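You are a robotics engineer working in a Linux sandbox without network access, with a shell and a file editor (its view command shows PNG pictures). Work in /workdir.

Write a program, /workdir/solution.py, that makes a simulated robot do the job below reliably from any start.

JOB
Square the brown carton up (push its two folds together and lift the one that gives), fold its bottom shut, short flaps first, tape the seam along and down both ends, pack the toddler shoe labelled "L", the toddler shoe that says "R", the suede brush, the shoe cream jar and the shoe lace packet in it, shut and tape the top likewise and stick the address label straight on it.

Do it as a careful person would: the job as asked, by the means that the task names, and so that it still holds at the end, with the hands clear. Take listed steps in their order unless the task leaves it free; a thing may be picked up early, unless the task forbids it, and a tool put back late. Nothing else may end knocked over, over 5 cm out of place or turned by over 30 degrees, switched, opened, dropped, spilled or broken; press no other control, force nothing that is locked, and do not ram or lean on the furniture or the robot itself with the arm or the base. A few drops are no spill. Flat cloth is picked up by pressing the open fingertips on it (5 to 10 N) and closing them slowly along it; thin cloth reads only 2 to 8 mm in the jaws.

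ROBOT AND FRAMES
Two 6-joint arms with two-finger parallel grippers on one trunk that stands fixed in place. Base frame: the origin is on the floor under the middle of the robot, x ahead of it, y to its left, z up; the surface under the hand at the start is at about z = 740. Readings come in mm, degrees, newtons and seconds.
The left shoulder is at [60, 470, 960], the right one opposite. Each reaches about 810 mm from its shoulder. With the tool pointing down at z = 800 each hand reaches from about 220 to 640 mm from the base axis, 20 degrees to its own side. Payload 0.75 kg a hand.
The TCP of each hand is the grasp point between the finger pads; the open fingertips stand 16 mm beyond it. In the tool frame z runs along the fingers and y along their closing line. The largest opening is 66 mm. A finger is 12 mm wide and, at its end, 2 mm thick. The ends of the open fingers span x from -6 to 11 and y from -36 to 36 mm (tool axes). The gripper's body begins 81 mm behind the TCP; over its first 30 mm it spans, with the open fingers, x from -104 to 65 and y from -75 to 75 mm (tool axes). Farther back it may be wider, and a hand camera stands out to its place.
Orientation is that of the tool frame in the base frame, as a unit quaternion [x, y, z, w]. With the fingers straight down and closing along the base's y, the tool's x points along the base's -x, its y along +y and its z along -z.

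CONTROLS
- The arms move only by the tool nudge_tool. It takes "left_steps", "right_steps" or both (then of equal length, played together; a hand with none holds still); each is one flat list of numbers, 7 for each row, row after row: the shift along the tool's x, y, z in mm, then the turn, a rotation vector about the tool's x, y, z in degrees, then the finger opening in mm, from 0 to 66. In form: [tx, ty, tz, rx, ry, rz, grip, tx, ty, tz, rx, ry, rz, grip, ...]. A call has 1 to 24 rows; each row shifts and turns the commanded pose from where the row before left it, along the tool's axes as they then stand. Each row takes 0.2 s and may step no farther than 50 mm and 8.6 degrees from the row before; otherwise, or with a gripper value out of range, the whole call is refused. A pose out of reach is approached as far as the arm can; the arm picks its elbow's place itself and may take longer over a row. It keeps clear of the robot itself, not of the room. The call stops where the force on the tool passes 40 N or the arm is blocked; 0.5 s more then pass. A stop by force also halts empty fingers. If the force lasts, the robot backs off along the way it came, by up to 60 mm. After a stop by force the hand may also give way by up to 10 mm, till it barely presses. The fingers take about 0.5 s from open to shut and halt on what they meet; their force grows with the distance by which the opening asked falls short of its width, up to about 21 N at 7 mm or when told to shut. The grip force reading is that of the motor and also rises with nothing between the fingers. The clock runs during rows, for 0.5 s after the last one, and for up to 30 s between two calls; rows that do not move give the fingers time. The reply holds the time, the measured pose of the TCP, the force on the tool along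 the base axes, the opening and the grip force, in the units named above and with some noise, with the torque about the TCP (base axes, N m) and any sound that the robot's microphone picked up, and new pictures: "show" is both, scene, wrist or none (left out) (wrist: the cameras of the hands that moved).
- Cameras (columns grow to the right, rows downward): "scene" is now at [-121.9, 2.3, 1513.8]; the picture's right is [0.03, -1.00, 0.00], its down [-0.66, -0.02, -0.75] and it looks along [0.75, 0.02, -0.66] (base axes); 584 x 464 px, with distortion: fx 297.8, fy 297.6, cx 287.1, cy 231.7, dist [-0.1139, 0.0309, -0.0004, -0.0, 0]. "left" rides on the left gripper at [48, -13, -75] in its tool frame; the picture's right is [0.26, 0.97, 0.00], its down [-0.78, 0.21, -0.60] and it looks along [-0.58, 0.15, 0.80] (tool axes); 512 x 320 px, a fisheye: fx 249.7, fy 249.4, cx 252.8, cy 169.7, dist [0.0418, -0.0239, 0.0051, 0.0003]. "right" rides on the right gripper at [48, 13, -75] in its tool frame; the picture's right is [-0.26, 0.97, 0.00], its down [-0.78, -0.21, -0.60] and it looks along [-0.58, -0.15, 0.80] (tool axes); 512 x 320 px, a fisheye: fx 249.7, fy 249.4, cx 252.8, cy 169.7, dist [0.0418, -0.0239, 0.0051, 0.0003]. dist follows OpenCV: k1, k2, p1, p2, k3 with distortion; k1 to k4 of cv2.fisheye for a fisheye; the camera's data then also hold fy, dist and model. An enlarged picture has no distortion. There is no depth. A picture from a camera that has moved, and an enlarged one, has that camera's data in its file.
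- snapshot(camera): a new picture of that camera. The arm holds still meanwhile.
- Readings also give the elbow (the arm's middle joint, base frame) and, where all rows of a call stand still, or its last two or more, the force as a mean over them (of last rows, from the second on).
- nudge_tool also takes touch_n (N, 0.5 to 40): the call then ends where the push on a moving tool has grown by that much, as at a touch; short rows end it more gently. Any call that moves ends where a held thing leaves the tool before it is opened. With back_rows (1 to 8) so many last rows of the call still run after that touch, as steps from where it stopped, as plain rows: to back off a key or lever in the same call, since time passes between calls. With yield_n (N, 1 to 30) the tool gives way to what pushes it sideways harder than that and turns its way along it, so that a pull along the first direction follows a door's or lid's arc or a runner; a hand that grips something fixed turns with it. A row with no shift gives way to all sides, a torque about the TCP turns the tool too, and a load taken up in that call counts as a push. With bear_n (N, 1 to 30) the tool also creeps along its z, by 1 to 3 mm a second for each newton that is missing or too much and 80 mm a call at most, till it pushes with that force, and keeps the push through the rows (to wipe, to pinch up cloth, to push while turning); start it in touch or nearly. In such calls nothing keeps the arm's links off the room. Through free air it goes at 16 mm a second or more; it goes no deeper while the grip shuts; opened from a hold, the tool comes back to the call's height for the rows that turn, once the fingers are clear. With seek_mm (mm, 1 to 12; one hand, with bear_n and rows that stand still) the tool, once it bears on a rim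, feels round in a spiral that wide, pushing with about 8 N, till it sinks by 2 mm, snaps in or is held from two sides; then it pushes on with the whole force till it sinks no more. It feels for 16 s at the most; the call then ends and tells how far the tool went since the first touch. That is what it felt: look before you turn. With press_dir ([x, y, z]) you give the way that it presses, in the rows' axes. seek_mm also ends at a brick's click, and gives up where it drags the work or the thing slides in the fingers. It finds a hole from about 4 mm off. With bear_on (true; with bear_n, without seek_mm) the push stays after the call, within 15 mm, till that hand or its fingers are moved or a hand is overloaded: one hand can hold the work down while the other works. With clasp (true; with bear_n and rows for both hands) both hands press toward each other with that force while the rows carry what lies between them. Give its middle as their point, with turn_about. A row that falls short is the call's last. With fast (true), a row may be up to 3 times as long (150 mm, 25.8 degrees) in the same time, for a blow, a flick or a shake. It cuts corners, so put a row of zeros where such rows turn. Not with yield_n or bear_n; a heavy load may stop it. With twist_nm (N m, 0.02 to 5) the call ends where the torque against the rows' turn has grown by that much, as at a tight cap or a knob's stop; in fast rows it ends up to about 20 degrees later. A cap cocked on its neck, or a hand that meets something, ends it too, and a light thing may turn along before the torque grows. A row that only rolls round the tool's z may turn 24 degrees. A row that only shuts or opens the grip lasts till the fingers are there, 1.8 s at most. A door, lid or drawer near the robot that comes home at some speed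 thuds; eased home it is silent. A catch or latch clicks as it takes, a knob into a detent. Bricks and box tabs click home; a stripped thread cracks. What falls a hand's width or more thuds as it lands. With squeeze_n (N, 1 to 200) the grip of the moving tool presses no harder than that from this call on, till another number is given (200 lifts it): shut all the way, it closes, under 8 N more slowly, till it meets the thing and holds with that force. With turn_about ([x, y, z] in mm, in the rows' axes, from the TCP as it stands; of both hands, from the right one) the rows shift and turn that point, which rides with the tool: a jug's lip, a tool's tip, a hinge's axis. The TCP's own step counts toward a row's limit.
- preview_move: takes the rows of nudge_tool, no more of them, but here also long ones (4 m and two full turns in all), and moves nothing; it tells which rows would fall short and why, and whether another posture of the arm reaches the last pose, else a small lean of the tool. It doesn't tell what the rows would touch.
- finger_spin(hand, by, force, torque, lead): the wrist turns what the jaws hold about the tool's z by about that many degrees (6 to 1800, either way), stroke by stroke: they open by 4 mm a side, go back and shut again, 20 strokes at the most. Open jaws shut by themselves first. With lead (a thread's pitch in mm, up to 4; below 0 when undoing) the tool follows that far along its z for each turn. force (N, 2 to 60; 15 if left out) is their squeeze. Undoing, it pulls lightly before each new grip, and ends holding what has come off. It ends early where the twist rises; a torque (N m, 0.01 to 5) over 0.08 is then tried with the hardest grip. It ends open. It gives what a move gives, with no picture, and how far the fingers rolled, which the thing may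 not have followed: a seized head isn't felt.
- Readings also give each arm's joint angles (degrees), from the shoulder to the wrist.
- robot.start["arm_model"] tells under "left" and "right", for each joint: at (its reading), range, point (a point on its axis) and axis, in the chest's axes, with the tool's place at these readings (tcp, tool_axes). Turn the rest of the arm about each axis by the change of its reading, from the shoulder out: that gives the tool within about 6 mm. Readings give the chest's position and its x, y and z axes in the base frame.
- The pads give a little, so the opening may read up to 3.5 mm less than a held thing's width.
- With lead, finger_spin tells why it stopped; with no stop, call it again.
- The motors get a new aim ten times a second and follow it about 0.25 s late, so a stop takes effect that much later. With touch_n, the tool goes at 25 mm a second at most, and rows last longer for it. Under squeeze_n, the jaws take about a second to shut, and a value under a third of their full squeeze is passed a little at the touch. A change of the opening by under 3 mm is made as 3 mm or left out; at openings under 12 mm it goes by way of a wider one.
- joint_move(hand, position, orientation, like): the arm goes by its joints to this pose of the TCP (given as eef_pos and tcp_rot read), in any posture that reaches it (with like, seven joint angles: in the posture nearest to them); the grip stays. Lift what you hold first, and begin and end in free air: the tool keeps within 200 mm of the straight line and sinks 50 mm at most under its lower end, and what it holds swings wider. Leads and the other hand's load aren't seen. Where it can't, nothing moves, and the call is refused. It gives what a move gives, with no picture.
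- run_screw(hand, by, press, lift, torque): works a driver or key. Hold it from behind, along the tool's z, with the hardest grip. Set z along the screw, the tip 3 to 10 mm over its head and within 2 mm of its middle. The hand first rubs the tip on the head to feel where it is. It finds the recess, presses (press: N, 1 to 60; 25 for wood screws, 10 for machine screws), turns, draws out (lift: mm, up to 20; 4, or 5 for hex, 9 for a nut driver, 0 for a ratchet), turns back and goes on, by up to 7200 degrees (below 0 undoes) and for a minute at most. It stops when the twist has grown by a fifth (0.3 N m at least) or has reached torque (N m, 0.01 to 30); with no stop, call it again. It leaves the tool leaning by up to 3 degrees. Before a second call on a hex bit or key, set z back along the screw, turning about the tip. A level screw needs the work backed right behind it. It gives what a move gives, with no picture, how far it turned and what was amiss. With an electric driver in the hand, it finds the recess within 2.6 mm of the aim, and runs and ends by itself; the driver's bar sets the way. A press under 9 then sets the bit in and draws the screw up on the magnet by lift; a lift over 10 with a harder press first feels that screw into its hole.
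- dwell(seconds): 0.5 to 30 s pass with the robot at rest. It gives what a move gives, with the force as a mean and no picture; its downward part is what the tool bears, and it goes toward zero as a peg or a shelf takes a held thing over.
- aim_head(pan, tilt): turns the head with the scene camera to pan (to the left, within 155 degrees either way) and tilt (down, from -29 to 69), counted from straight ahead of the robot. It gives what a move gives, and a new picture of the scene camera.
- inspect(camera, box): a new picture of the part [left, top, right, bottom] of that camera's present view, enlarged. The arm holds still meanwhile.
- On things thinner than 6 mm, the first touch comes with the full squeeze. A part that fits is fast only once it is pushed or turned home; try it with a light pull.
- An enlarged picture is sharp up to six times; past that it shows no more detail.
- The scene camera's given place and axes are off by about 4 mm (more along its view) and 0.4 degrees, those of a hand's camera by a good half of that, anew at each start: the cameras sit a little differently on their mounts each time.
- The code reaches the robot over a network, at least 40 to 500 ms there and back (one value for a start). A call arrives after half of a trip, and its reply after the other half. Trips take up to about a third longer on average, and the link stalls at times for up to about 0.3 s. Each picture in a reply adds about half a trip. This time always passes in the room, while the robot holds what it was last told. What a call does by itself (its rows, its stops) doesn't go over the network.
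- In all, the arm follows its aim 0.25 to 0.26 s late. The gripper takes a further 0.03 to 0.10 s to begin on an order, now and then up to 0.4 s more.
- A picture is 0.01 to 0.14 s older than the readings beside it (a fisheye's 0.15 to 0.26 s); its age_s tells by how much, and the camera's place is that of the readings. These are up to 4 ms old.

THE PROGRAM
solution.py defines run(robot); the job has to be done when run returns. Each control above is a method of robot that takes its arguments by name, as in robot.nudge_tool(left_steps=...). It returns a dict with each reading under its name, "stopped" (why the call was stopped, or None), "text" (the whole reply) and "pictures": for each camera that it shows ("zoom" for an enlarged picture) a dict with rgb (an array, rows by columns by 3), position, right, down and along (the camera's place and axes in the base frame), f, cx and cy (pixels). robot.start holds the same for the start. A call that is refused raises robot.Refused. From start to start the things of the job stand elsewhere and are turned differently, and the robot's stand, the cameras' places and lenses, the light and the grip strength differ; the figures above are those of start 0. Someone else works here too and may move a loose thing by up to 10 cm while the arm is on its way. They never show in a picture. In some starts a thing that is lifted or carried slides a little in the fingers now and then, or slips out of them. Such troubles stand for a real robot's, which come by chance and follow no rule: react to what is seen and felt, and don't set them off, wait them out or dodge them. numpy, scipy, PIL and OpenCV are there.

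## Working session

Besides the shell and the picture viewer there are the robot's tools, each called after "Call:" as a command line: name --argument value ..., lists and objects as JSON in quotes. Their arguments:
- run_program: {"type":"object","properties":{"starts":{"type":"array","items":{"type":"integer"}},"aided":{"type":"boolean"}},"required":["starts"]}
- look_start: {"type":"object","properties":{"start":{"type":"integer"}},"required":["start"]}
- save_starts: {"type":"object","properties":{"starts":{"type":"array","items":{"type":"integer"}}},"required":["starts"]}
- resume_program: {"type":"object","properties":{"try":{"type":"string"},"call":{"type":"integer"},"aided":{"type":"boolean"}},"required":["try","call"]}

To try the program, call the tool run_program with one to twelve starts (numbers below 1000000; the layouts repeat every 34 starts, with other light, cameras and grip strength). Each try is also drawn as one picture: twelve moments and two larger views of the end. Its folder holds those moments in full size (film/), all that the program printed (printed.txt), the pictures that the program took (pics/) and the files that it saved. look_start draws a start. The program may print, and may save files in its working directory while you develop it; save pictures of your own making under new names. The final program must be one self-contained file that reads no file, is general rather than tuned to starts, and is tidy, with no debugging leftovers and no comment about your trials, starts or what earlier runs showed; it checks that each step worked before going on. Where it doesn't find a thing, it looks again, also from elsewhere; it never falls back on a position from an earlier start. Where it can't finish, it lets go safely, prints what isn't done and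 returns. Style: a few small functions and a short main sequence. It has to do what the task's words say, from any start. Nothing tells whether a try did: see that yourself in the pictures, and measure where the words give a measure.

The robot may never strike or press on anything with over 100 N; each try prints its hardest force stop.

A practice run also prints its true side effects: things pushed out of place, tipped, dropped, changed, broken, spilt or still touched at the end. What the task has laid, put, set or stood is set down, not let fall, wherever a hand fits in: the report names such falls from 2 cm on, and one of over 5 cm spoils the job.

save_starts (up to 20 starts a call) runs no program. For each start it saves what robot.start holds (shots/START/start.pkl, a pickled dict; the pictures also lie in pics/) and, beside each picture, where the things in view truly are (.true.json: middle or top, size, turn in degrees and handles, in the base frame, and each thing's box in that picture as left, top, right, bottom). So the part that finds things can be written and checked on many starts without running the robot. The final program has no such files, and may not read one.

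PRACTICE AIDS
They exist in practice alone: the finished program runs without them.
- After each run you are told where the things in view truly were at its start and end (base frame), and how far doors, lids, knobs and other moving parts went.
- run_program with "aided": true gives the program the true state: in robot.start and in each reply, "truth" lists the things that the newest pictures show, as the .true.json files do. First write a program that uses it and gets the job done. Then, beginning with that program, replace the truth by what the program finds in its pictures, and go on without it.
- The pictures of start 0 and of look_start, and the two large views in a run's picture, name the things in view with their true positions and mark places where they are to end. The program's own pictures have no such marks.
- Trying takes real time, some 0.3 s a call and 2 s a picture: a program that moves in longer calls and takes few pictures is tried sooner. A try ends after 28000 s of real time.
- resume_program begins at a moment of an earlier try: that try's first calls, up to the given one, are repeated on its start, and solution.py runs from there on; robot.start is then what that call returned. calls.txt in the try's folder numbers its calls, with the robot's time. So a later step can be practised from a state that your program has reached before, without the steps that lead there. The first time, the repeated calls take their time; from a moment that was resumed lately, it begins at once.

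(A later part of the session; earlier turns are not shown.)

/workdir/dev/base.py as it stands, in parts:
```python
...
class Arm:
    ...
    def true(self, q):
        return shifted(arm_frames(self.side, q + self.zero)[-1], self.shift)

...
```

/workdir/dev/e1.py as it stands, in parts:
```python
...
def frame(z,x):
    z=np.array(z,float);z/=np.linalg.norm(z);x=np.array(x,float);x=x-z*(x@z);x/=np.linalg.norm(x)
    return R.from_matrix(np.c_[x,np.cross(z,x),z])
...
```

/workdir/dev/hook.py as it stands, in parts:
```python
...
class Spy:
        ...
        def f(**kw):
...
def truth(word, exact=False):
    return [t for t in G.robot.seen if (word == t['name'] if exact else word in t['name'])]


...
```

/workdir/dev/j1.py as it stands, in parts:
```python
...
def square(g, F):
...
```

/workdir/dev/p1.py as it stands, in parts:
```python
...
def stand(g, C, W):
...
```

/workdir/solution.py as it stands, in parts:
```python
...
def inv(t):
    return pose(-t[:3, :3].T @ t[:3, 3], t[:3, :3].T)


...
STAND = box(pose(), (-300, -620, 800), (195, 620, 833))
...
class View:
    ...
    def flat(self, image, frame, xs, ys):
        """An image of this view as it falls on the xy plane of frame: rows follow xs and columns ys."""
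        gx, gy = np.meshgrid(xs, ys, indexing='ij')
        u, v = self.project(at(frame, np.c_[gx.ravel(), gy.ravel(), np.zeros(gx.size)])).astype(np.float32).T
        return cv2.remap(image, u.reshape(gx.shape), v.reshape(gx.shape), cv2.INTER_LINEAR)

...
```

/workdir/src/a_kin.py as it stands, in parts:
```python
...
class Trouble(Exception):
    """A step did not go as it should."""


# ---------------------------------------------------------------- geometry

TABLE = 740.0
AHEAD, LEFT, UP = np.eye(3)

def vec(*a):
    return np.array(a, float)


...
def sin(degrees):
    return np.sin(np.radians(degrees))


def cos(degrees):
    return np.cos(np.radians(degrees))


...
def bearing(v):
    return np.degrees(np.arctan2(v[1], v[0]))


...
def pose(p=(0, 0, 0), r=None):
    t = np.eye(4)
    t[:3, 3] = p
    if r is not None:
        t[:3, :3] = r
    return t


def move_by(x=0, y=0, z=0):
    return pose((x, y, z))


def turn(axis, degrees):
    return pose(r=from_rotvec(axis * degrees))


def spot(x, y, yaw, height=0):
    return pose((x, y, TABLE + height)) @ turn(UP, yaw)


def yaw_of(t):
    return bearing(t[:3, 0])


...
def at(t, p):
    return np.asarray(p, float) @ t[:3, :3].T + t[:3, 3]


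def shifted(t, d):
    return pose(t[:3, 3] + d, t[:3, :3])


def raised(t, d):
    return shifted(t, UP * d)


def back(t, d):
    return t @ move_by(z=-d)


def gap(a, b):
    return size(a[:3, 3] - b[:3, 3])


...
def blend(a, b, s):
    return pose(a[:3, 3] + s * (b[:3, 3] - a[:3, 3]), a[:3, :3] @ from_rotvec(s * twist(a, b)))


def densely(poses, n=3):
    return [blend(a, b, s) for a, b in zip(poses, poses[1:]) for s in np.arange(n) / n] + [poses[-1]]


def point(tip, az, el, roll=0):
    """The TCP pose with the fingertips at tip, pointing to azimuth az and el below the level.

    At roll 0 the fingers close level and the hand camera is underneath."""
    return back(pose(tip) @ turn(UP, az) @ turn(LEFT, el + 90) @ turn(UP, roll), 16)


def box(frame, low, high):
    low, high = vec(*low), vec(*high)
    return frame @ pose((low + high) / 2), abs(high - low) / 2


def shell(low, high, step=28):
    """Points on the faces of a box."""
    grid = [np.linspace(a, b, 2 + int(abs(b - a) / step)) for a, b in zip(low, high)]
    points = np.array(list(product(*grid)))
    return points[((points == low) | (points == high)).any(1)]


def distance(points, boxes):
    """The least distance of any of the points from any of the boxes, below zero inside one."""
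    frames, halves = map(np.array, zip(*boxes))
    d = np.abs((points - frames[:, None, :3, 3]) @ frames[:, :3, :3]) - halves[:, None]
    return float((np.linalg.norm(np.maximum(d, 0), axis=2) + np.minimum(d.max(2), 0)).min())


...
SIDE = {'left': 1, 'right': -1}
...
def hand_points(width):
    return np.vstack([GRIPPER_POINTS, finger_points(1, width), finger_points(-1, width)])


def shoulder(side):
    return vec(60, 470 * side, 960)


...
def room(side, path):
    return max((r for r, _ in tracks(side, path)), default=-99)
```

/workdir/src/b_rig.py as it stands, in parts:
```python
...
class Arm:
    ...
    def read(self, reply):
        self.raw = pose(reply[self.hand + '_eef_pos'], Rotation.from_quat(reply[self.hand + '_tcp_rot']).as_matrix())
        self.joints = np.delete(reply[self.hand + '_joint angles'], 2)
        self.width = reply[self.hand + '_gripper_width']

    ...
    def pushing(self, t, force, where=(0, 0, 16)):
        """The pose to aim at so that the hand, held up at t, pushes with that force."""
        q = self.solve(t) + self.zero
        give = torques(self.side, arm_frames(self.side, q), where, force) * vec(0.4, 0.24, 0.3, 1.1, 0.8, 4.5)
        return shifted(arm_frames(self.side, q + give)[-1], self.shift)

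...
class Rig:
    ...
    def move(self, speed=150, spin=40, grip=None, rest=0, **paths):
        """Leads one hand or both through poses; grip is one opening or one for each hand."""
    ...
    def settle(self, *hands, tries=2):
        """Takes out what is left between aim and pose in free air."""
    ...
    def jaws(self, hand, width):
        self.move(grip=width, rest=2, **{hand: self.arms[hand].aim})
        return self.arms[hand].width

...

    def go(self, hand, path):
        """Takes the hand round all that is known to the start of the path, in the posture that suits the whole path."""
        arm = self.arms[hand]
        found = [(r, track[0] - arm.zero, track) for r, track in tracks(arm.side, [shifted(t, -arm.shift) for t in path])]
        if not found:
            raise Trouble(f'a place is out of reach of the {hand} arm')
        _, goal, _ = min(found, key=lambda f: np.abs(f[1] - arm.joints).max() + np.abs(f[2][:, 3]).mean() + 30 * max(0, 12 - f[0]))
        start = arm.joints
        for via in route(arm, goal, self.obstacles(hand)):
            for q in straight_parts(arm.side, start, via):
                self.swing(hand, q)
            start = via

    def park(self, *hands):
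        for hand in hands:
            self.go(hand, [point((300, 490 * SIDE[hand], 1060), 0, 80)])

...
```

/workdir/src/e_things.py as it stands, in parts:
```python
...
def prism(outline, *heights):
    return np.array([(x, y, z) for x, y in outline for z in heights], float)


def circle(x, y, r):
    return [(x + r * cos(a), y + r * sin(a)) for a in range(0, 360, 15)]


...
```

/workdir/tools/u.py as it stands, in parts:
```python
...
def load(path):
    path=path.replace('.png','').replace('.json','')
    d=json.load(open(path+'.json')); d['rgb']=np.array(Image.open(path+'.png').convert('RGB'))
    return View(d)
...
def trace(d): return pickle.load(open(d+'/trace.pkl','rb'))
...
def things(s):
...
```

```bash
cd /workdir && cat > src/f_carton.py <<'EOF'


# ---------------------------------------------------------------- the carton

LYING = move_by(z=88.5) @ turn(LEFT, -90)
ON_FLAPS, UPRIGHT, LID = 137, 52, 54
FAR, NEAR = 270, 90


def hinge(wall, angle):
    """The frame of an upper flap, x out of its outer face and z along it; a wall is named by the way it faces."""
    return turn(UP, wall) @ pose((120, 0, 47) if wall % 180 else (85, 0, 50.5)) @ turn(LEFT, -angle)


def on_flap(wall, angle, up, along=0, off=5):
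    return at(hinge(wall, angle), (off, along, up))


def panels(frame, upper, lower):
    """The walls and flaps as boxes; the frame is the carton's middle, with x across the seam and y along it toward the robot."""
    parts = []
    for wall, high, low in zip((0, 90, 180, 270), upper, lower):
        out, half, length = (120, 85, 82.5) if wall % 180 else (85, 120, 86.4)
        parts.append(box(frame @ turn(UP, wall), (out, -half - 2, -50.5), (out + 3.5, half + 2, 50.5)))
        for flap in (hinge(wall, high), turn(UP, wall) @ turn(AHEAD, 180) @ turn(UP, -wall) @ hinge(wall, low)):
            parts.append(box(frame @ flap, (0, 2.8 - half, 0), (3.5, half - 2.8, length)))
    return parts


def corners(boxes, step=999):
    return np.vstack([at(frame, shell(-half, half, step)) for frame, half in boxes])


def flat_box(flat):
    return box(flat, (-137, -290, 0), (137, 120, 14))


def flaps(right=0, near=0, left=0, far=0):
    return vec(left, near, right, far)


SHUT = flaps(90, 90, 90, 90)
EOF
cat > src/g_fold.py <<'EOF'


# ---------------------------------------------------------------- squaring the carton and standing it up

def both(poses):
    return {hand: poses(side) for hand, side in SIDE.items()}


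def on_flat(flat, side, h):
    tip = at(flat, (0, 180 * side - 85, 11 + h))
    return point(tip, bearing(tip - shoulder(side)), 80)


def slide_flat(rig, flat, goal):
    """Draws the flat carton over the table under two fingertips."""
    way = densely([flat, goal], 2 + int(gap(flat, goal) / 30))
    for hand, side in SIDE.items():
        rig.go(hand, [on_flat(flat, side, 70)] + [on_flat(f, side, 0) for f in way], grip=0)
    rig.move(**both(lambda s: on_flat(flat, s, 15)))
    rig.settle(*SIDE)
    rig.move(speed=45, rest=1, **{hand: [arm.pushing(on_flat(f, arm.side, 0), -5 * UP) for f in way] for hand, arm in rig.arms.items()})
    rig.move(**both(lambda s: on_flat(goal, s, 90)))


def at_left_fold(flat, out=0):
    return flat @ point((-10, 121 + out, -1), -90, 62, -90)


def at_right_fold(flat, a, out=0):
    return flat @ point((-10, -119 - 170 * cos(a) - out, max(172 * sin(a) - 4, 7)), 90 - 40 * sin(a), 68 - 20 * sin(a), 90 - 40 * sin(a))


def on_tube(flat, side, y, h=0):
    return flat @ point((0, y, 177 + h), -60 * side, 64, min(0, 90 * side))


def lift_fold(rig, flat, force):
    """Pushes the two folds together and lifts the right one till the walls stand."""
    left, right, inward = rig.left, rig.right, flat[:3, 1]
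    angles = [0, 4, 8, 12, 16] + list(range(24, 81, 8))
    rig.go('left', [raised(at_left_fold(flat, 9), 80), at_left_fold(flat)], grip=0)
    rig.go('right', [raised(at_right_fold(flat, 0, 10), 80)] + [at_right_fold(flat, a) for a in angles], grip=0)
    rig.move(left=raised(at_left_fold(flat, 9), 20), right=raised(at_right_fold(flat, 0, 10), 15))
    rig.settle(*SIDE)
    rig.move(left=at_left_fold(flat, 9), right=at_right_fold(flat, 0, 10), speed=40)
    rig.move(left=at_left_fold(flat), right=at_right_fold(flat, 0), speed=25)
    squeeze = inward * np.interp(angles, (10, 24, 48), (force, 6, 2))[:, None]
    stop = [left.pushing(at_left_fold(flat), -f - 2 * UP) for f in squeeze]
    arc = [right.pushing(at_right_fold(flat, a), f) for a, f in zip(angles, squeeze)]
    for k in range(5):
        rig.move(left=stop[k], right=arc[k], speed=30, rest=1)
    rig.move(left=stop[5:], right=arc[5:], speed=70, rest=1)


def press_square(rig, flat):
    """The left hand comes down on the tube and draws its top over till the corners are square."""
    rig.move(left=[raised(at_left_fold(flat, 30), 40), raised(at_left_fold(flat, 70), 150), flat @ point((0, 150, 240), -75, 62, -45),
                   on_tube(flat, 1, -20, 40)])
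    rig.settle('left')
    press = [rig.left.pushing(on_tube(flat, 1, y), -force * UP) for y, force in ((-20, 12), (20, 12), (18, 20))]
    rig.move(left=press[0], speed=40)
    rig.move(left=press[1:], right=[at_right_fold(flat, 88), at_right_fold(flat, 88, 50)], speed=50)


def lying_short(flat, side):
    """The way of a fingertip that folds a short bottom flap of the lying tube."""
    tips = [(at(LYING, on_flap(90 * side, a, np.interp(a, (30, 105), (66, 56)), off=6)), a) for a in range(-15, 106, 10)]
    arc = [flat @ point(tip, -side * np.interp(a, (0, 105), (70, 42)), 24) for tip, a in tips]
    return [shifted(arc[0], flat[:3, 1] * 50 * side + UP * 30)] + arc


def fold_lying(rig, flat, hand):
    way = lying_short(flat, SIDE[hand])
    rig.go(hand, way, grip=0)
    rig.move(**{hand: way[1]})
    rig.settle(hand)
    rig.move(speed=45, rest=1, **{hand: way[2:]})
    rig.settle(hand, tries=1)
    rig.move(**{hand: [way[8], way[3], shifted(way[2], flat[:3, 1] * 100 * SIDE[hand] + UP * 140)]})


def change_hands(rig, flat):
    """The right hand takes over holding the tube down."""
    rig.go('right', [on_tube(flat, -1, -130, 80), on_tube(flat, -1, -66)], grip=0)
    rig.move(right=on_tube(flat, -1, -68, 22))
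    rig.settle('right')
    rig.move(right=rig.right.pushing(on_tube(flat, -1, -66), -20 * UP), speed=40)
    rig.move(left=[on_tube(flat, 1, 20, 40), shifted(on_tube(flat, 1, 180, 60), -80 * flat[:3, 0])])


PINCH = point((86.75, -20, 95), -90, 65)


def raising(tube, goal):
    """The carton's poses from lying to standing on its top flaps at the goal."""
    first = spot(goal[0, 3] + 15, goal[1, 3] + 30, 15, ON_FLAPS)
    way = []
    for s in np.linspace(0, 1, 11):
        tipped = blend(tube, first, s)
        lowest = at(tipped, shell((-88.5, -123, -137), (88.5, 123, 0), 999))[:, 2].min()
        way.append(raised(tipped, TABLE + min(200 * s, 20) - lowest))
    return way + [raised(blend(first, goal, s), 20) for s in np.linspace(0.2, 1, 5)]


def stand_up(rig, tube, goal):
    """Pinches the upper long flap and stands the tube on its top flaps, bottom up."""
    way = [t @ PINCH for t in raising(tube, goal)]
    rig.go('left', [shifted(back(way[0], 70), tube[:3, 1] * 100 + UP * 110), back(way[0], 70)] + way, grip=40)
    rig.move(left=back(way[0], 65))
    rig.settle('left')
    rig.move(left=way[0])
    rig.settle('left')
    expect(1 < rig.jaws('left', 0) < 8, 'the long flap is not in the fingers')
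    rig.move(left=way[1:], speed=100)
    rig.settle('left')
    rig.move(left=raised(goal, -4) @ PINCH, speed=40, rest=2)
    rig.jaws('left', 30)
    rig.move(left=[back(rig.left.aim, 80), shifted(back(rig.left.aim, 80), vec(0, 150, 30))])


# ---------------------------------------------------------------- shutting the flaps that point up

def on_short(work, wall, a):
    return work @ point(on_flap(wall, a, np.interp(a, (60, 140), (62, 50)), 20 if wall == FAR else -20), 0, 68)


def start_shorts(rig, work):
    """Pushes both fresh short flaps in at once, so that the carton stays where it is."""
    def finger(side, a):
        return work @ (point(on_flap(NEAR, a, 62), -95, 50, 180) if side > 0 else point(on_flap(FAR, a, 62, 20), 0, np.interp(a, (0, 60), (58, 68))))
    angles = range(-16, 65, 10)
    for hand, side in SIDE.items():
        rig.go(hand, [raised(finger(side, -20), 60)] + [finger(side, a) for a in angles], grip=0)
    rig.move(**both(lambda s: finger(s, -20)))
    rig.settle(*SIDE)
    rig.move(speed=40, rest=3, **both(lambda s: [finger(s, a) for a in angles]))
    rig.move(left=[back(finger(1, 40), 50), shifted(back(finger(1, 40), 70), work[:3, 0] * 150)], speed=120)


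def sink_shorts(rig, work, far, near):
    """Folds the short flaps from these angles on to well past level, so that they spring back less."""
    for wall, start in ((FAR, far), (NEAR, near)):
        arc = [on_short(work, wall, a) for a in np.linspace(start, 126, 11)]
        if gap(rig.right.aim, work) > 250:
            rig.go('right', [shifted(back(arc[0], 45), -40 * work[:3, 0])] + arc, grip=0)
        if gap(rig.right.aim, arc[0]) > 15:
            rig.move(right=[back(arc[0], 35), arc[0]])
            rig.settle('right')
        rig.move(right=arc, speed=50, rest=12)
        rig.move(right=[back(on_short(work, wall, 100), 30), back(on_short(work, wall, 60), 65)], speed=90)
    rig.move(right=shifted(back(rig.right.aim, 30), -90 * work[:3, 0]))


def wedge(work, s, h, lean=0):
    return work @ move_by(-15, s, 47 + h) @ turn(AHEAD, -lean) @ point((0, 0, 0), 180, 75)


def on_long_edge(work, side, a, press=14):
    """A finger's flank on the edge of a long flap."""
    tip = on_flap(90 - 90 * side, a, 86.4, 82 if side < 0 else 45, 2) + UP * (8 - press)
    lean = (25, np.interp(a, (15, 55, 95), (10, 24, 40))) if side < 0 else (190, np.interp(a, (15, 90), (10, 22)), 180)
    return back(work @ point(tip, *lean), -20)


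def fold_right_long(rig, work):
    """The left hand's open fingers hold both short flaps down till the right long flap is over them."""
    edge = lambda a, press=14: on_long_edge(work, -1, a, press)
    way = [wedge(work, 90, 150, 30), wedge(work, 10, 60, 14), wedge(work, 0, 15)]
    rig.go('right', [raised(back(edge(0), 90), 50), edge(0, -15)] + [edge(a) for a in range(0, 96, 10)], grip=0)
    rig.go('left', way + [wedge(work, 0, -35)], grip=66)
    rig.move(left=way)
    rig.settle('left')
    rig.move(left=wedge(work, 0, -34), speed=35)
    rig.move(right=edge(0, -15))
    rig.settle('right')
    rig.move(right=[edge(a) for a in (0, 5, 10, 15, 22, 30, 38, 45)], speed=35)
    rig.jaws('left', 20)
    rig.move(left=way[::-1] + [shifted(way[0], work[:3, 0] * 200)])
    rig.move(right=[edge(a) for a in range(55, 96, 10)], speed=45, rest=5)
    rig.move(right=[edge(70, -10), edge(50, -30)])


def fold_left_long(rig, work):
    """Folds the left long flap down beside the right one; the left hand stays on both."""
    hold = lambda a, h=0: work @ point(on_flap(180, a, 58, 45) + UP * h, 25, 45)
    edge = lambda a, press=14: on_long_edge(work, 1, a, press)
    rig.go('left', [raised(back(edge(0), 90), 50), edge(0, -15)] + [edge(a) for a in range(0, 91, 10)], grip=0)
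    rig.move(right=[raised(rig.right.aim, 25), hold(40, 45)])
    rig.move(left=edge(0, -15), right=hold(40, 15))
    rig.settle(*SIDE)
    rig.move(right=[hold(a) for a in range(40, 91, 10)] + [hold(90, -10)], speed=45)
    rig.move(left=[edge(a) for a in (0, 5, 10, 15, 22, 30, 38, 45, 60, 75, 90)], speed=35, rest=1)
    away = back(raised(rig.right.aim, 40), 60)
    rig.move(right=[away, shifted(away, vec(-20, -120, 20))])


def turned(work, goal, a):
    """The line between the two hands, on the way of turning the carton over."""
    middle = blend(work, pose((*goal[:2, 3], work[2, 3]), goal[:3, :3]), np.interp(a, (20, 140), (0, 1)))
    return raised(middle, np.interp(a, (0, 12, 40, 140, 168, 180), (0, 45, 72, 72, 30, -9)) - 28)


def clasp(work, goal, side, a, out=0):
    if side < 0:
        return turned(work, goal, a) @ point((-88.5 - out, 0, 12), 0, 28)
    return turned(work, goal, a) @ turn(AHEAD, a) @ point((88.5 + out, 0, 0), 180, np.interp(a, (0, 90, 180), (17, 0, -13)), 180)


def turn_over(rig, work, goal):
    """The open left hand rolls the carton over, against the right fingertips as a pivot."""
    hands = lambda a, out, h=0: both(lambda s: raised(clasp(work, goal, s, a, out), h))
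    angles = [0, 4, 8, 12] + list(range(20, 165, 10)) + [168, 174, 180]
    for hand, side in SIDE.items():
        rig.go(hand, [hands(0, 50, 130)[hand], hands(0, 25)[hand]] + [hands(a, 0)[hand] for a in angles], grip=66 * (side > 0))
    rig.move(**hands(0, 20))
    rig.settle(*SIDE)
    rig.move(speed=25, rest=1, **hands(0, -12))
    rig.move(speed=70, spin=30, **both(lambda s: [clasp(work, goal, s, a, -12) for a in angles[1:]]))
    rig.move(speed=30, rest=1, **hands(180, -12, -20))
    rig.move(speed=40, **hands(180, 25, -16))
    rig.move(**hands(180, 60, 160))
EOF
python3 - <<'EOF'
p='/workdir/src/a_kin.py'; s=open(p).read()
s=s.replace('''    """A step did not go as it should."""
''','''    """A step did not go as it should."""


def expect(holds, otherwise):
    if not holds:
        raise Trouble(otherwise)
''')
open(p,'w').write(s)
p='/workdir/src/b_rig.py'; s=open(p).read()
s=s.replace('''    def go(self, hand, path):''','''    def go(self, hand, path, grip=None):''')
s=s.replace('''            start = via

''','''            start = via
        if grip is not None:
            arm.grip = grip

''')
open(p,'w').write(s)
EOF
grep -n "def main" -A14 runs/053_start12/solution.py | grep -v "^[0-9]*-STATE\|FROM" | cut -c1-200;  grep -n "def main" -A10 runs/054_start12/solution.py | grep -v "STATE\|FROM" | cut -c1-200; grep -n "def main" -A30 runs/063_start12/solution.py | grep -v "STATE\|FROM" | cut -c1-220;  grep -n "def main" -A12 runs/062_start12/solution.py | grep -v "STATE\|FROM" | cut -c1-220; cut -c1-200 runs/063_start12/log.txt
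```

```text
625:def main(g):
626-    W = true_standing(g, standing(379, -30, 64)); note(g, W, {k: 90 for k in ('+x', '-x', '+y', '-y')})
627-    both = lambda f: {h: f(s) for h, s in SIDE.items()}
628-    def hand(side, el, gap, z=0):
629-        return W @ point((side * (88.5 + gap), 0, -10 + z), 90 + 90 * side, el if side < 0 else 16, 180 if side > 0 else 0)
630-    for h, s in SIDE.items():
631-        go(g, h, [raised(hand(s, 16, 50), 130), hand(s, 16, 25)])
632-    def z():
633-        c = g.truth('brown carton'); c = [t for t in c if t['name'] == 'brown carton'][0]
634-        return round(c['centre'][2] - g.R.tcp[2, 3]), c['centre'][2], c['tilt'], round(g.R.force @ W[:3, 0])
635-    for el, w, sq in ((16, 0, 12), (16, 0, 12), (16, 20, 12), (4, 0, 12), (16, 0, 24), (-8, 20, 12)):
636-        g.move(**both(lambda s: hand(s, el, 15)), grip={'left': 66, 'right': w}, rest=1); g.settle(*SIDE)
637-        g.move(**both(lambda s: hand(s, el, -sq)), speed=25, rest=1, show='scene'); a = z()
638-        g.move(**both(lambda s: hand(s, el, -sq, 35)), speed=60, rest=1, show='scene'); b = z()
639-        g.move(**both(lambda s: hand(s, el, -sq, 35)), rest=12, show='scene'); c = z()
690:def main(g):
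691-    W = true_standing(g, standing(379, -30, 64)); note(g, W, {k: 90 for k in ('+x', '-x', '+y', '-y')})
692-    goal = standing(375, 10, 64, 54)
693-    flip(g, W, goal)
694-    W = true_upright(g, goal); note(g, W, {}, {k: 90 for k in ('+x', '-x', '+y', '-y')})
695-    g.move(right=shifted(g.R.aim, vec(0, -120, 30)))
696-    g.mark('flipped')
697-    item = lambda x, y, yaw: pose((x, y, TABLE), turn(UP, yaw))
698-    g.zoom(vec(371, 385, 760), 90)
699-    pack(g, W, 'shoe', item(371, 385, 0), -35, 45, 17, 3)
700-    pack(g, W, 'brush', item(504, 268, -34), 43, -66, -21, 22)
724:def main(g):
725-    W = standing(375, 10, 61.5, 52)
726-    G = pose((459, -297, 769), turn(UP, 4))
727-    put_gun(g, G, W, 0)
728-    g.move(left=[raised(g.L.aim, 60), shifted(g.L.aim, vec(0, 150, 120))])
729-    g.mark('taped')
730-    g.head(-30, 48)
731-    g.zoom(vec(520, -450, 800), 110)
732-    go(g, 'right', [point((470, -450, 890), 0, 65)]); g.snap('right')
733-    go(g, 'right', [point((430, -450, 815), 0, 20, 90)]); g.snap('right')
734-    g.head(0, 52); g.zoom(vec(785, 0, 873), 130)
735-
724:def main(g):
725-    g.mem['show'] = 1
726-    W = standing(375, 10, 61.5, 52)
727-    step = taper(g, W)
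728-    step((-160, -38, -4, 3), speed=60); g.settle('right')
729-    step((-85, -38, -4, 3), rest=1)
730-    step((-75, -38, -4, 3), rest=1)
731-    step((-65, -38, -4, 3), rest=1)
732-    step((-65, -26, -4, 3))
733-    step((-65, -14, -4, 3))
734-    step((-140, -8, 4), (-136, 16, 10), (-112, 14, 14))
735-    step((-112, -2, 14))
736-    step((-85, -2, 14))
    red tape gun [462, -296, 769] y3 t0
    red tape gun [462, -295, 769] y3 t0
== mark taped call 385 t 765.4
   room right [25, -1] from [  33.   -5.  136.  -42.   25. -115.] to [  4.   3. 122.  -3.  30.   6.] end [  4.   3. 122.  -3.  30.   6.]
   room right [21, 1] from [  3.   3. 122.  -1.  31.   5.] to [  7.  31. 156.   7. -77.  91.] end [  7.  31. 156.   7. -77.  91.]
== mark end call 394 t 777.2
```

```bash
cd /workdir && python3 - <<'EOF'
import json,glob
d=json.load(open('shots/12/pics/000_scene.true.json')); print([k for k in d]); print({k:v for k,v in d.items() if k!='things'})
print(set(t['name'] for f in glob.glob('shots/*/pics/*.true.json') for t in json.load(open(f))['things']))
EOF
cat runs/064_start12/log.txt runs/065_start12/log.txt | cut -c1-200; grep -n "def main" -A14 runs/064_start12/solution.py | grep -v "STATE\|FROM" | cut -c1-200; ls runs/065_start12 runs/065_start12/pics | head -60 | tr '\n' ' '
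```

```text
['time_s', 'things']
{'time_s': 0.0}
{'address label', 'brown carton', 'brown carton left wall', 'brown carton left top flap', 'toddler shoe', 'brown carton back wall', 'brown carton back bottom flap', 'brown carton front bottom flap', 'shoe cream jar', 'brown carton front top flap', 'red tape gun', 'brown carton back top flap', 'shoe lace packet', 'suede brush', 'brown carton left bottom flap', 'brown carton inside'}
room 90 [(22, [[-29, 43, 127, -76, -79, 100], [-29, 22, 132, -79, -76, 116], [83, 31, 112, 76, -70, 54], [83, 42, 110, 73, -72, 63]]), (-80, [[-29, 43, 127, 104, 79, -80], [-29, 22, 132, 101, 76, -64]
room -90 [(22, [[-29, 43, 127, -76, -79, -80], [-29, 22, 132, -79, -76, -64], [83, 31, 112, 76, -70, -126], [83, 42, 110, 73, -72, -117]]), (-80, [[-29, 43, 127, 104, 79, 100], [-29, 22, 132, 101, 76,
   room right [23, 27] from [  6.  -8. 157.  12. -38.  84.] to [-41.  22. 134. -89. -81. 115.] end [-35.  29. 132. -83. -79. 109.]
#401  r [ 463 -479  818] off [-0.2 -0.5  0.3] [-0.2 -0.4  0.1] F [-5  1  5] w 25.7 q [-30  43 126 -74 -78  99]
#402  r [ 463 -479  817] off [ 0.2 -0.4  0.2] [-0.2 -0.4  0.1] F [-7  0  7] w 0.5 q [-30  43 126 -74 -78  99]
    address label [511, -450, 818] y-90 t0 label feeder [537, -450, 777] y-90 t0
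#403  r [ 439 -479  826] off [ 1.2 -0.7  2.4] [-0.2 -0.5 -0. ] F [ 5 -1 -8] w 0.3 q [-32  40 131 -76 -79  97]
    address label [487, -450, 822] y-89 t8 label feeder [537, -450, 777] y-90 t0
#404  r [ 413 -477  878] off [0.3 1.  1.1] [-0.1 -0.5  0.2] F [ 3 -2 -7] w 0.3 q [-35  28 139 -79 -79 102]
    address label [458, -449, 861] y-89 t22 label feeder [537, -450, 777] y-90 t0
[{'name': 'address label', 'centre': [458.0, -449.0, 861.0], 'size': [76.0, 114.0, 0.0], 'yaw': -89.0, 'tilt': 22, 'foot_top_z': [841.0, 882.0]}]
== mark label call 406 t 796.1
    address label [351, -30, 898] y-118 t23
[{'name': 'address label', 'centre': [351.0, -30.0, 898.0], 'size': [76.0, 114.0, 0.0], 'yaw': -118.0, 'tilt': 23, 'foot_top_z': [876.0, 919.0]}]
== mark end call 410 t 805.9
   label  [-43.2  -6.4  97. ] 0.4999999999999929 26 [868.0, 910.0] None
   label  [-41.   -4.1  81. ] 0.4999999999999929 27 [851.0, 895.0] None
   label  [-39.8  -0.   69. ] 0.4999999999999929 19 [845.0, 878.0] None
   label  [-40.3   0.9  61. ] 0.4999999999999929 9 [845.0, 862.0] None
#419  r [296 -27 859] off [-0.1  3.8  2.6] [0.8 0.2 0.1] F [-1 -7  6] w 0.3 q [ 82  39 111  75 -68  71]
   room left [12, -1] from [  14.   22.   99. -123.  -86. -120.] to [ 57.  27.  80.   6.  38. -10.] end [ 62.  25. 103.   4.  17.  -5.]
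   label  [-39.4   1.4  61. ] 0.4999999999999929 11 [845.0, 862.0] None
#425  l [372 -35 862] off [ 1.9 -2.7  9.9] [-0.7 -0.6  0.1] F [ 0  0 10] w 0.0 q [ 59  34  87   5  21 -10]
== mark pinned call 427 t 829.0
   label  [-39.4   1.4  62. ] 0.4999999999999929 12 [845.0, 862.0] None
   label  [-39.4   1.4  59. ] 0.4999999999999929 9 [845.0, 858.0] None
#430  r [285 -33 864] off [30.9 10.8 -4.3] [ 0.8  0.3 -0.3] F [ 4  8 -6] w 14.3 q [ 83  38 112  77 -69  71]
   label  [-42.2  31.7  53. ] -2.500000000000007 0 [845.0, 846.0] None
#433  l [307   1 862] off [ 3.  -2.1  9.1] [-1.  -0.7  0.2] F [ 4 -8  1] w 0.0 q [ 64  24 105  -2  12   1]
   label  [-42.2  31.7  53. ] -2.500000000000007 0 [845.0, 846.0] None
== mark end call 436 t 843.3
739:def main(g):
740-    W = standing(373, 10, 61.5, 52)
741-    A = pose((511, -450, 815))
742-    B = W @ pose((-44, 0, 54), turn(UP, -90))
743-    for roll in (90, -90):
744-        H = on_label(roll=roll)
745-        way = densely([A @ H, raised(A @ H, 100), raised(B @ H, 70), B @ H], 6)
746-        log('room', roll, [(int(r), t[::6].round().astype(int).tolist()) for r, t in path_postures(-1, way)])
747-    g.move(right=raised(g.R.aim, 120))
748-    g.head(-20, 50)
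749-    H = take_label(g, A, W)
750-    g.mark('label')
751-    g.move(right=[raised(A @ H, 110), raised(B @ H, 70)], speed=100, rest=1, show='both'); g.tell('label'); log(g.truth('address'))
752-    g.zoom(at(g.R.tcp @ inv(H), (0, 0, 0)), 90)
753-
runs/065_start12: calls.txt film film.png log.txt pics printed.txt solution.py states.pkl trace.pkl  runs/065_start12/pics: 480_scene.json 480_scene.png 481_scene.json 481_scene.png 484_zoom.json 484_zoom.png 485_scene.json 485_scene.png 486_scene.json 486_scene.png 487_zoom.json 487_zoom.png 488_scene.json 488_scene.png 489_zoom.json 489_zoom.png 494_scene.json 494_scene.png 495_zoom.json 495_zoom.png 497_scene.json 497_scene.png 498_zoom.json 498_zoom.png 499_scene.json 499_scene.png 500_zoom.json 500_zoom.png 502_scene.json 502_scene.png 503_scene.json 503_scene.png 504_zoom.json 504_zoom.png 
```

```bash
cd /workdir && cat > src/h_tape.py <<'EOF'


# ---------------------------------------------------------------- the tape gun

GUN_HIGH, ROLLER, GUN_LEAN = 29, vec(142, -51.5, -1), 55
GUN_POINTS = np.vstack([prism(circle(36, 7.5, 55), -25, 25), prism(circle(*ROLLER[:2], 11), -28, 28), shell((-153, -25, -19), (-27, -5, 17))])
FAR_END = [(-152, -38, -4), (-65, -38, -4), (-65, -14, -4)]
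FAR_CORNER = [(-140, -8, 4), (-136, 20, 10), (-98, 18, 14)]
FIRST_HALF = [(-96, -2, 14), (-50, -2, 15), (-15, -2, 16)]
SECOND_HALF = [(30, -2, 18), (110, -2, 20), (128, 0, 30)]
NEAR_END = [(148, 6, 45), (148, -10, 76), (118, -14, 76), (116, -28, 73), (114, -39, 70)]
CUT = [(160, -48, 60), (200, -45, 45), (180, 30, 10), (60, 70, 10)]
OVER_FAR_END = (-152, 40, 4)


def on_gun(lean=GUN_LEAN):
    """The hand on the handle, in the gun's frame."""
    return point((-45 + 12 * cos(lean), -15, -1 - 12 * sin(lean)), 0, lean, 180)


def gun_at(work, s, h, tilt):
    """The gun with its roller s along the seam and h over it, its nose tilted from straight down toward the far end."""
    return work @ move_by(0, s, LID + h) @ turn(AHEAD, -tilt) @ turn(LEFT, 90) @ turn(UP, 180) @ turn(LEFT, 180) @ pose(-ROLLER)


def gun_ways(gun, work, yaw):
    """The gun's poses as it is tipped up on its nose, turning by yaw, and then as it is carried to the seam."""
    nose, tipping = vec(148, -52, -GUN_HIGH), []
    for a in np.linspace(0, 56, 15):
        level = turn(UP, yaw * min(a / 16, 1)) @ gun
        tipped = level @ turn(LEFT, a)
        tipping.append(shifted(tipped, at(gun, nose) + level[:3, 0] * 230 * (cos(a) - 1) - at(tipped, nose)))
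    end = gun_at(work, *OVER_FAR_END)
    return tipping, [raised(tipping[-1], 25), raised(blend(tipping[-1], end, 0.5), 35), end]


def plan_gun(rig, gun, work):
    def merit(yaw):
        tipping, carrying = gun_ways(gun, work, yaw)
        return min(ease(rig, 'right', tipping[::2] + densely(carrying), 22, on_gun(), GUN_POINTS), 14) + yaw / 20
    return gun_ways(gun, work, max(range(0, -51, -10), key=merit))


def take_gun(rig, gun, work):
    """Takes the handle from behind and tips the gun up on its nose before lifting it, so that it does not pivot in the fingers."""
    tipping, carrying = ([t @ on_gun() for t in way] for way in plan_gun(rig, gun, work))
    rig.go('right', [raised(back(tipping[0], 40), 60)] + tipping + densely(carrying), grip=50)
    rig.move(right=raised(back(tipping[0], 40), 10))
    rig.settle('right')
    rig.move(right=tipping[0], speed=60)
    rig.settle('right')
    expect(17 < rig.jaws('right', 0) < 27, 'the handle of the tape gun is not in the fingers')
    rig.move(right=tipping, speed=80, spin=25)
    rig.right.burden = vec(*at(inv(on_gun()), (25, 0, -4)), 4)
    rig.move(right=carrying, speed=100, spin=30)
    rig.settle('right')


def put_gun(rig, gun, work, hold):
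    tipping, carrying = ([t @ hold for t in way] for way in plan_gun(rig, gun, work))
    rig.move(right=[raised(carrying[2], 40), carrying[1], carrying[0]], speed=120, spin=35)
    rig.settle('right')
    rig.move(right=tipping[-1], speed=50)
    rig.right.burden = np.zeros(4)
    rig.move(right=tipping[::-1], speed=80, spin=25, rest=1)
    rig.jaws('right', 45)
    rig.move(right=[raised(back(tipping[0], 40), 10), raised(back(tipping[0], 40), 100)])


def roll_tape(rig, work, hold):
    """Rolls the tape up the far end, along the seam and down the near end, and tears it off over the blade."""
    def roll(keys, speed=30):
        rig.heard.clear()
        rig.move(right=[gun_at(work, *key) @ hold for key in keys], speed=speed, spin=20, rest=1)
        return ' '.join(rig.heard)
    beside = lambda h: work @ point((55, -10, LID + h), 185, 30, 180)
    roll(FAR_END[:1], 80)
    rig.settle('right')
    roll(FAR_END[1:2])
    heard = [roll(FAR_END[2:])]
    roll(FAR_CORNER)
    heard += [roll(FIRST_HALF)]
    rig.move(left=[raised(rig.left.aim, 35), beside(25)])
    rig.move(left=beside(-14), speed=40)
    heard += [roll(SECOND_HALF), roll(NEAR_END), roll(CUT[:2])]
    roll(CUT[2:], 80)
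    rig.move(left=[beside(40), shifted(beside(120), 140 * work[:3, 0])])
    return heard
EOF
cat > src/i_pack.py <<'EOF'


# ---------------------------------------------------------------- packing

GOODS = {'shoe': (130, 56, 44), 'brush': (95, 34, 28), 'jar': (52, 52, 38), 'packet': (75, 40, 22)}
SLOTS = [('shoe', 36, -46), ('shoe', -36, -46), ('brush', -54, 68), ('jar', 0, 56), ('packet', 53, 66)]


def thing_box(kind, place):
    length, width, height = GOODS[kind]
    return box(place, (-length / 2, -width / 2, 0), (length / 2, width / 2, height))


def grasp(kind, lean, off):
    """The hand on a thing, off before its middle, leaning back along its length."""
    return point((off, 0, 16 if kind == 'shoe' else 7), 0, 90 - lean)


def plan_grasp(rig, kind, place, s):
    """The best way to take the thing for a slot at s along the seam: (merit, pose of the thing, lean, off)."""
    best, off = (14, -22) if s < 0 else (0, 0 if kind == 'jar' else 14)
    def merit(way):
        hand = way[0] @ grasp(kind, way[1], off)
        return min(ease(rig, 'left', [hand, raised(hand, 35), raised(hand, 70)], 66, least=-6), 14) - abs(way[1] - best) * 0.4
    turns = range(0, 360, 20) if kind == 'jar' else (0, 180)
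    way = max(((place @ turn(UP, a), lean) for a in turns for lean in range(best - 15, best + 16, 5)), key=merit)
    return merit(way), *way, off


def lowering(work, kind, t, s, lean, off):
    """The hand's way down into the carton; it is tilted so that its body stays in the middle of the opening."""
    tilt, best = -0.46 * t, 14 if s < 0 else 0
    rim = GOODS[kind][1] / 2 * abs(sin(tilt)) + GOODS[kind][0] / 2.5 * abs(sin(lean - best))
    hand = lambda share, h, lean: work @ move_by(t * share, s * share, h) @ turn(LEFT, tilt * share) @ turn(UP, -90) @ grasp(kind, lean, off)
    return [hand(0.3, 165, best + 10), hand(1, 48 + rim, best), hand(1, -27 + rim, best), hand(1, -47 + rim, best)]


def pick(rig, kind, hand):
    rig.move(left=hand, speed=80)
    rig.settle('left')
    width = rig.jaws('left', 0)
    expect(GOODS[kind][1] * 0.6 < width < GOODS[kind][1] + 6, f'the {kind} is not in the fingers')
    rig.move(left=raised(hand, 70))
    return width


def place_in(rig, way, width):
    rig.go('left', densely(way))
    rig.move(left=way[1], speed=100)
    rig.settle('left')
    expect(rig.left.width > width - 8, 'it slipped out of the fingers')
    rig.move(left=way[2], speed=100)
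    rig.settle('left')
    rig.move(left=way[3], speed=40, rest=1)
    rig.jaws('left', min(width + 12, 66))
    rig.move(left=way[1::-1], speed=120)


def rake(rig, kind, place, pull=110):
    """Draws a thing that lies too far off toward the left shoulder, with the open fingers behind it."""
    length, width, height = GOODS[kind]
    az = bearing(place[:3, 3] - shoulder(1))
    out = turn(UP, az)[:3, 0]
    tip = place[:3, 3] + out * (length / 2 * abs(out @ place[:3, 0]) + width / 2 * abs(out @ place[:3, 1]) + 22) + UP * 8
    behind = lambda el: point(tip + out * 0.6 * height * cos(el) / sin(el), az, el)
    el = next((el for el in range(80, 20, -3) if room(1, [behind(el), raised(behind(el), 80)]) > 14), None)
    expect(el, f'the {kind} is out of reach')
    end = point(tip - out * pull, az, min(el + 26, 82))
    rig.go('left', [raised(behind(el), 80), behind(el), end], grip=50)
    rig.move(left=raised(behind(el), 45))
    rig.settle('left')
    rig.move(left=[behind(el), end], speed=70)
    rig.move(left=[shifted(end, out * 8 + UP * 10), raised(end, 130)])


# ---------------------------------------------------------------- the address label

LABEL_HIGH = 75
ON_LID = move_by(-44, -35, LID) @ turn(UP, -90)


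def on_label(h=0, dx=0, pitch=8):
    """The fingers on the corner of the label's near end, in the label's frame."""
    return move_by(dx - 37, -17, h) @ turn(LEFT, pitch) @ point((0, 0, 0), 45, 0, 90)


def take_label(rig, label, work):
    hand = label @ point((-37, -17, 0), 45, 8, 90)
    way = [shifted(hand, -25 * label[:3, 0] + 6 * UP), shifted(hand, -50 * label[:3, 0] + 60 * UP), raised(hand, 120), work @ ON_LID @ on_label(80, 8, 10)]
    rig.go('right', [raised(back(hand, 60), 90), back(hand, 50), hand] + densely(way), grip=26)
    rig.move(right=back(hand, 50))
    rig.settle('right')
    rig.move(right=hand, speed=50)
    rig.settle('right')
    rig.jaws('right', 0)
    rig.move(right=way[0], speed=25)
    rig.move(right=way[1:], speed=90)


def lay_label(rig, goal):
    """Lowers the label's drooping end on the lid, pins it, draws the fingers out from under the other end and dabs it down."""
    dab = lambda x, y, h: goal @ point((x, y, h), -35, 68)
    rig.move(right=goal @ on_label(62, 8, 10))
    rig.settle('right')
    rig.move(right=[goal @ on_label(*key) for key in ((44, 8, 10), (25, 3, 12), (8, 0, 14))], speed=30)
    rig.go('left', [dab(25, 0, 90), dab(25, 0, 0), dab(-45, 0, 0)], grip=0)
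    rig.move(left=dab(25, 0, 15))
    rig.settle('left')
    rig.move(left=rig.left.pushing(dab(25, 0, 0), -12 * UP), speed=30, rest=1)
    rig.jaws('right', 14)
    aside = shifted(goal @ on_label(12, 0, 14), -45 * goal[:3, 1])
    rig.move(right=aside, speed=30)
    rig.move(right=shifted(aside, 90 * UP - 60 * goal[:3, 1]))
    for x in (48, 0, -25, -48):
        rig.move(left=[raised(rig.left.aim, 22), dab(x, 0, 15), rig.left.pushing(dab(x, 0, 0), -10 * UP)], speed=60, rest=2)
    rig.move(left=dab(-48, 0, 120))
EOF
cat > src/j_plan.py <<'EOF'


# ---------------------------------------------------------------- where to work

def ease(rig, hand, path, width=0, hold=pose(), cargo=(), least=0):
    """The least room that this way of the hand, or of the cargo it holds, has to joint limits (degrees) and to things (mm)."""
    points = np.vstack([at(hold, hand_points(width)), np.reshape(cargo, (-1, 3))])
    blocks = [STAND] + sum((boxes for name, boxes in rig.blocks.items() if name != 'carton'), [])
    return min(room(SIDE[hand], [t @ hold for t in path]), distance(np.vstack([at(t, points) for t in path]), blocks) - least)
EOF
python3 - <<'EOF'
exec(open('/workdir/tools/u.py').read())
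np.set_printoptions(precision=2)
def old(W,s,h,phi):
    c,n=cos(phi),sin(phi); x,y=vec(0,-n,-c),vec(0,-c,n)
    return W@pose((0,s,54+h),np.c_[x,y,np.cross(x,y)])@pose((-142,51.5,1))
print(old(pose(),10,5,20)); print(gun_at(pose(),10,5,20))
print(turn(LEFT,90)@turn(UP,180), turn(UP,180)@turn(LEFT,90))
EOF
```

```text
[[  0.     0.    -1.    -1.  ]
 [ -0.34  -0.94   0.    10.17]
 [ -0.94   0.34   0.   210.05]
 [  0.     0.     0.     1.  ]]
[[ -0.    -0.    -1.    -1.  ]
 [ -0.34  -0.94   0.    10.17]
 [ -0.94   0.34   0.   210.05]
 [  0.     0.     0.     1.  ]]
[[-0. -0.  1.  0.]
 [ 0. -1.  0.  0.]
 [ 1.  0.  0.  0.]
 [ 0.  0.  0.  1.]] [[-0. -0. -1.  0.]
 [ 0. -1.  0.  0.]
 [-1.  0.  0.  0.]
 [ 0.  0.  0.  1.]]
```

```bash
cd /workdir && sed -i 's/@ turn(LEFT, 90) @ turn(UP, 180) @ turn(LEFT, 180) @ pose(-ROLLER)/@ turn(UP, 180) @ turn(LEFT, 90) @ pose(-ROLLER)/' src/h_tape.py && cat > src/j_plan.py <<'EOF'


# ---------------------------------------------------------------- where to work

def clear_of_things(rig, points):
    return distance(points, [STAND] + sum((boxes for name, boxes in rig.blocks.items() if name != 'carton'), []))


def ease(rig, hand, path, width=0, hold=pose(), cargo=(), least=0):
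    """The least room that this way of the hand, or of the cargo it holds, has to joint limits (degrees) and to things (mm)."""
    points = np.vstack([at(hold, hand_points(width)), np.reshape(cargo, (-1, 3))])
    return min(room(SIDE[hand], [t @ hold for t in path]), clear_of_things(rig, np.vstack([at(t, points) for t in path])) - least)


def standing_eases(rig, place):
    """The room for each of the tightest moves round a carton that stands at this place on the table."""
    high, low = raised(place, ON_FLAPS), raised(place, UPRIGHT)
    yield clear_of_things(rig, corners(panels(high, flaps(), flaps(-8, -8, -8, -8)), 25)) - 12
    yield ease(rig, 'right', [gun_at(low, *key) for key in NEAR_END + CUT[:2]], 22, on_gun(), GUN_POINTS)
    yield ease(rig, 'right', [gun_at(low, *key) for key in [OVER_FAR_END] + FAR_END], 22, on_gun(), GUN_POINTS)
    yield ease(rig, 'right', [gun_at(high, *key) for key in [OVER_FAR_END] + FAR_END + FIRST_HALF + NEAR_END + CUT], 22, on_gun(), GUN_POINTS)
    for hand, side in SIDE.items():
        yield ease(rig, hand, [raised(clasp(high, low, side, a, 25 * (a % 180 == 0)), -20 * (a == 180)) for a in range(0, 181, 20)], 66 * (side > 0))
        for work in (high, low):
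            yield ease(rig, hand, [on_long_edge(work, side, a) for a in (0, 45, 90)])
    for work in (high, low):
        yield ease(rig, 'right', [on_short(work, wall, a) for wall in (FAR, NEAR) for a in (20, 126)])


def lying_eases(rig, flat, place):
    """The room for each of the moves that square the flat carton and stand it up at the place."""
    yield clear_of_things(rig, corners([flat_box(flat), box(flat, (-137, -124, 0), (137, 124, 177))], 25)) - 5
    yield ease(rig, 'left', [raised(at_left_fold(flat, 9), 20), at_left_fold(flat, 9)], least=-12)
    yield ease(rig, 'right', [at_right_fold(flat, a, 10 * (a == 0)) for a in range(0, 89, 22)], least=-12)
    for hand, side in SIDE.items():
        yield ease(rig, hand, lying_short(flat, side)[::3] + lying_short(flat, side)[-1:])
        yield ease(rig, hand, [on_tube(flat, side, 20 if side > 0 else -66)])
    way = raising(flat @ LYING, raised(place, ON_FLAPS))
    yield ease(rig, 'left', [way[0] @ pose(-70 * PINCH[:3, 2])] + way, 0, PINCH, shell((-88, -123, -137), (88, 123, 0), 45))


def best_place(places, eases):
    """The place whose least ease, less its cost, is greatest; places are (cost, pose)."""
    best, top = None, -np.inf
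    for cost, place in sorted(places, key=lambda p: p[0]):
        merit = 15 - cost
        for value in eases(place) if merit > top else ():
            merit = min(merit, value - cost)
            if merit <= top:
                break
        if merit > top:
            best, top = place, merit
    return best


def choose_work_place(rig):
    places = [(abs(x - 380) / 15 + abs(y - 20) / 30 + abs(yaw - 62) / 3, spot(x, y, yaw))
              for x, y, yaw in product(range(350, 421, 10), range(-55, 126, 15), range(46, 71, 4))]
    return best_place(places, lambda place: standing_eases(rig, place))


def choose_flat_place(rig, flat, work):
    """Where to square the carton: where it lies if there is room enough."""
    places = [(0, flat)] + [(4 + abs(x - 420) / 40 + abs(dy) / 30 + abs(yaw - yaw_of(flat)) / 10, spot(x, flat[1, 3] + dy, yaw))
                            for x, dy, yaw in product(range(370, 481, 15), range(-60, 31, 15), range(-10, 21, 5))]
    return best_place(places, lambda place: lying_eases(rig, place, work))
EOF
cat > tools/w.py <<'EOF'
exec(open('/workdir/tools/u.py').read())
NAMES={'shoe':'toddler shoe','shoe2':'toddler shoe2','brush':'suede brush','jar':'shoe cream jar','packet':'shoe lace packet'}
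def layout(s):
    T=things(s)
    for d in glob.glob(f'/workdir/runs/*_start{s}/truth.pkl'):
        for t in pickle.load(open(d,'rb'))+[t for e in trace(os.path.dirname(d))[:60] for t in e['r'].get('truth',[])]: T.setdefault(t['name'],t)
    P=lambda n,a=0: spot(*T[n]['centre'][:2],T[n]['yaw']+a)
    if 'brown carton' in T: F=P('brown carton',90)
    elif 'brown carton left wall' in T: F=spot(T['brown carton left wall']['centre'][0],T['brown carton left wall']['centre'][1]-35,0)
    else: F=spot(*T['brown carton back wall']['centre'][:2],0)@move_by(y=170)
    G=P('red tape gun') if 'red tape gun' in T else spot(F[0,3]+14,F[1,3]-398,5)
    A=P('address label',90) if 'address label' in T else F@move_by(70,-550)
    return F,G,A,{k:P(n) for k,n in NAMES.items() if n in T}
def fake_rig(s):
    F,G,A,I=layout(s); rig=object.__new__(Rig)
    rig.blocks={k:[thing_box(k.strip('2'),p)] for k,p in I.items()}
    rig.blocks['gun']=[box(G,(-153,-27,0),(-20,-3,47)),box(G,(-20,-63,0),(153,63,55))]
    rig.blocks['feeder']=[box(A,(-57,-45,0),(90,45,78))]
    rig.blocks['placard']=[box(spot(min(790,max(620,F[0,3]+300)),F[1,3]-85,0),(10,-215,0),(140,215,300))]
    return rig,F,G,A,I
if __name__=='__main__':
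  for s in map(int,sys.argv[1:] or range(34)):
    rig,F,G,A,I=fake_rig(s); t0=time.time()
    W=choose_work_place(rig); t1=time.time(); F2=choose_flat_place(rig,F,W); f=lambda t:'(%d %d %d)'%(t[0,3],t[1,3],round(yaw_of(t)))
    print(s,f(F),'->',f(F2) if F2 is not F else '=',*[int(e) for e in lying_eases(rig,F2,W)],'| W',f(W),*[int(e) for e in standing_eases(rig,W)],'| %.0f %.0f s'%(t1-t0,time.time()-t1))
EOF
python3 tools/w.py 12 27 29 6
```

```text
12 (441 100 0) -> = 0 27 11 26 38 26 21 -4 | W (400 -10 62) 41 5 25 10 8 36 25 17 36 27 7 22 | 4 1 s
27 (290 147 11) -> (400 147 5) 3 13 0 -2 32 14 11 7 | W (390 20 58) 21 0 -4 -4 3 38 27 12 34 28 4 20 | 3 1 s
29 (425 200 5) -> (385 185 5) -14 25 14 -16 31 14 -8 5 | W (370 50 62) -7 -12 19 -7 5 43 32 11 33 25 -12 11 | 3 1 s
6 (395 34 -15) -> = -8 17 -2 20 43 -16 39 -99 | W (400 -40 62) 15 5 26 4 6 33 22 20 39 29 18 29 | 3 9 s
```

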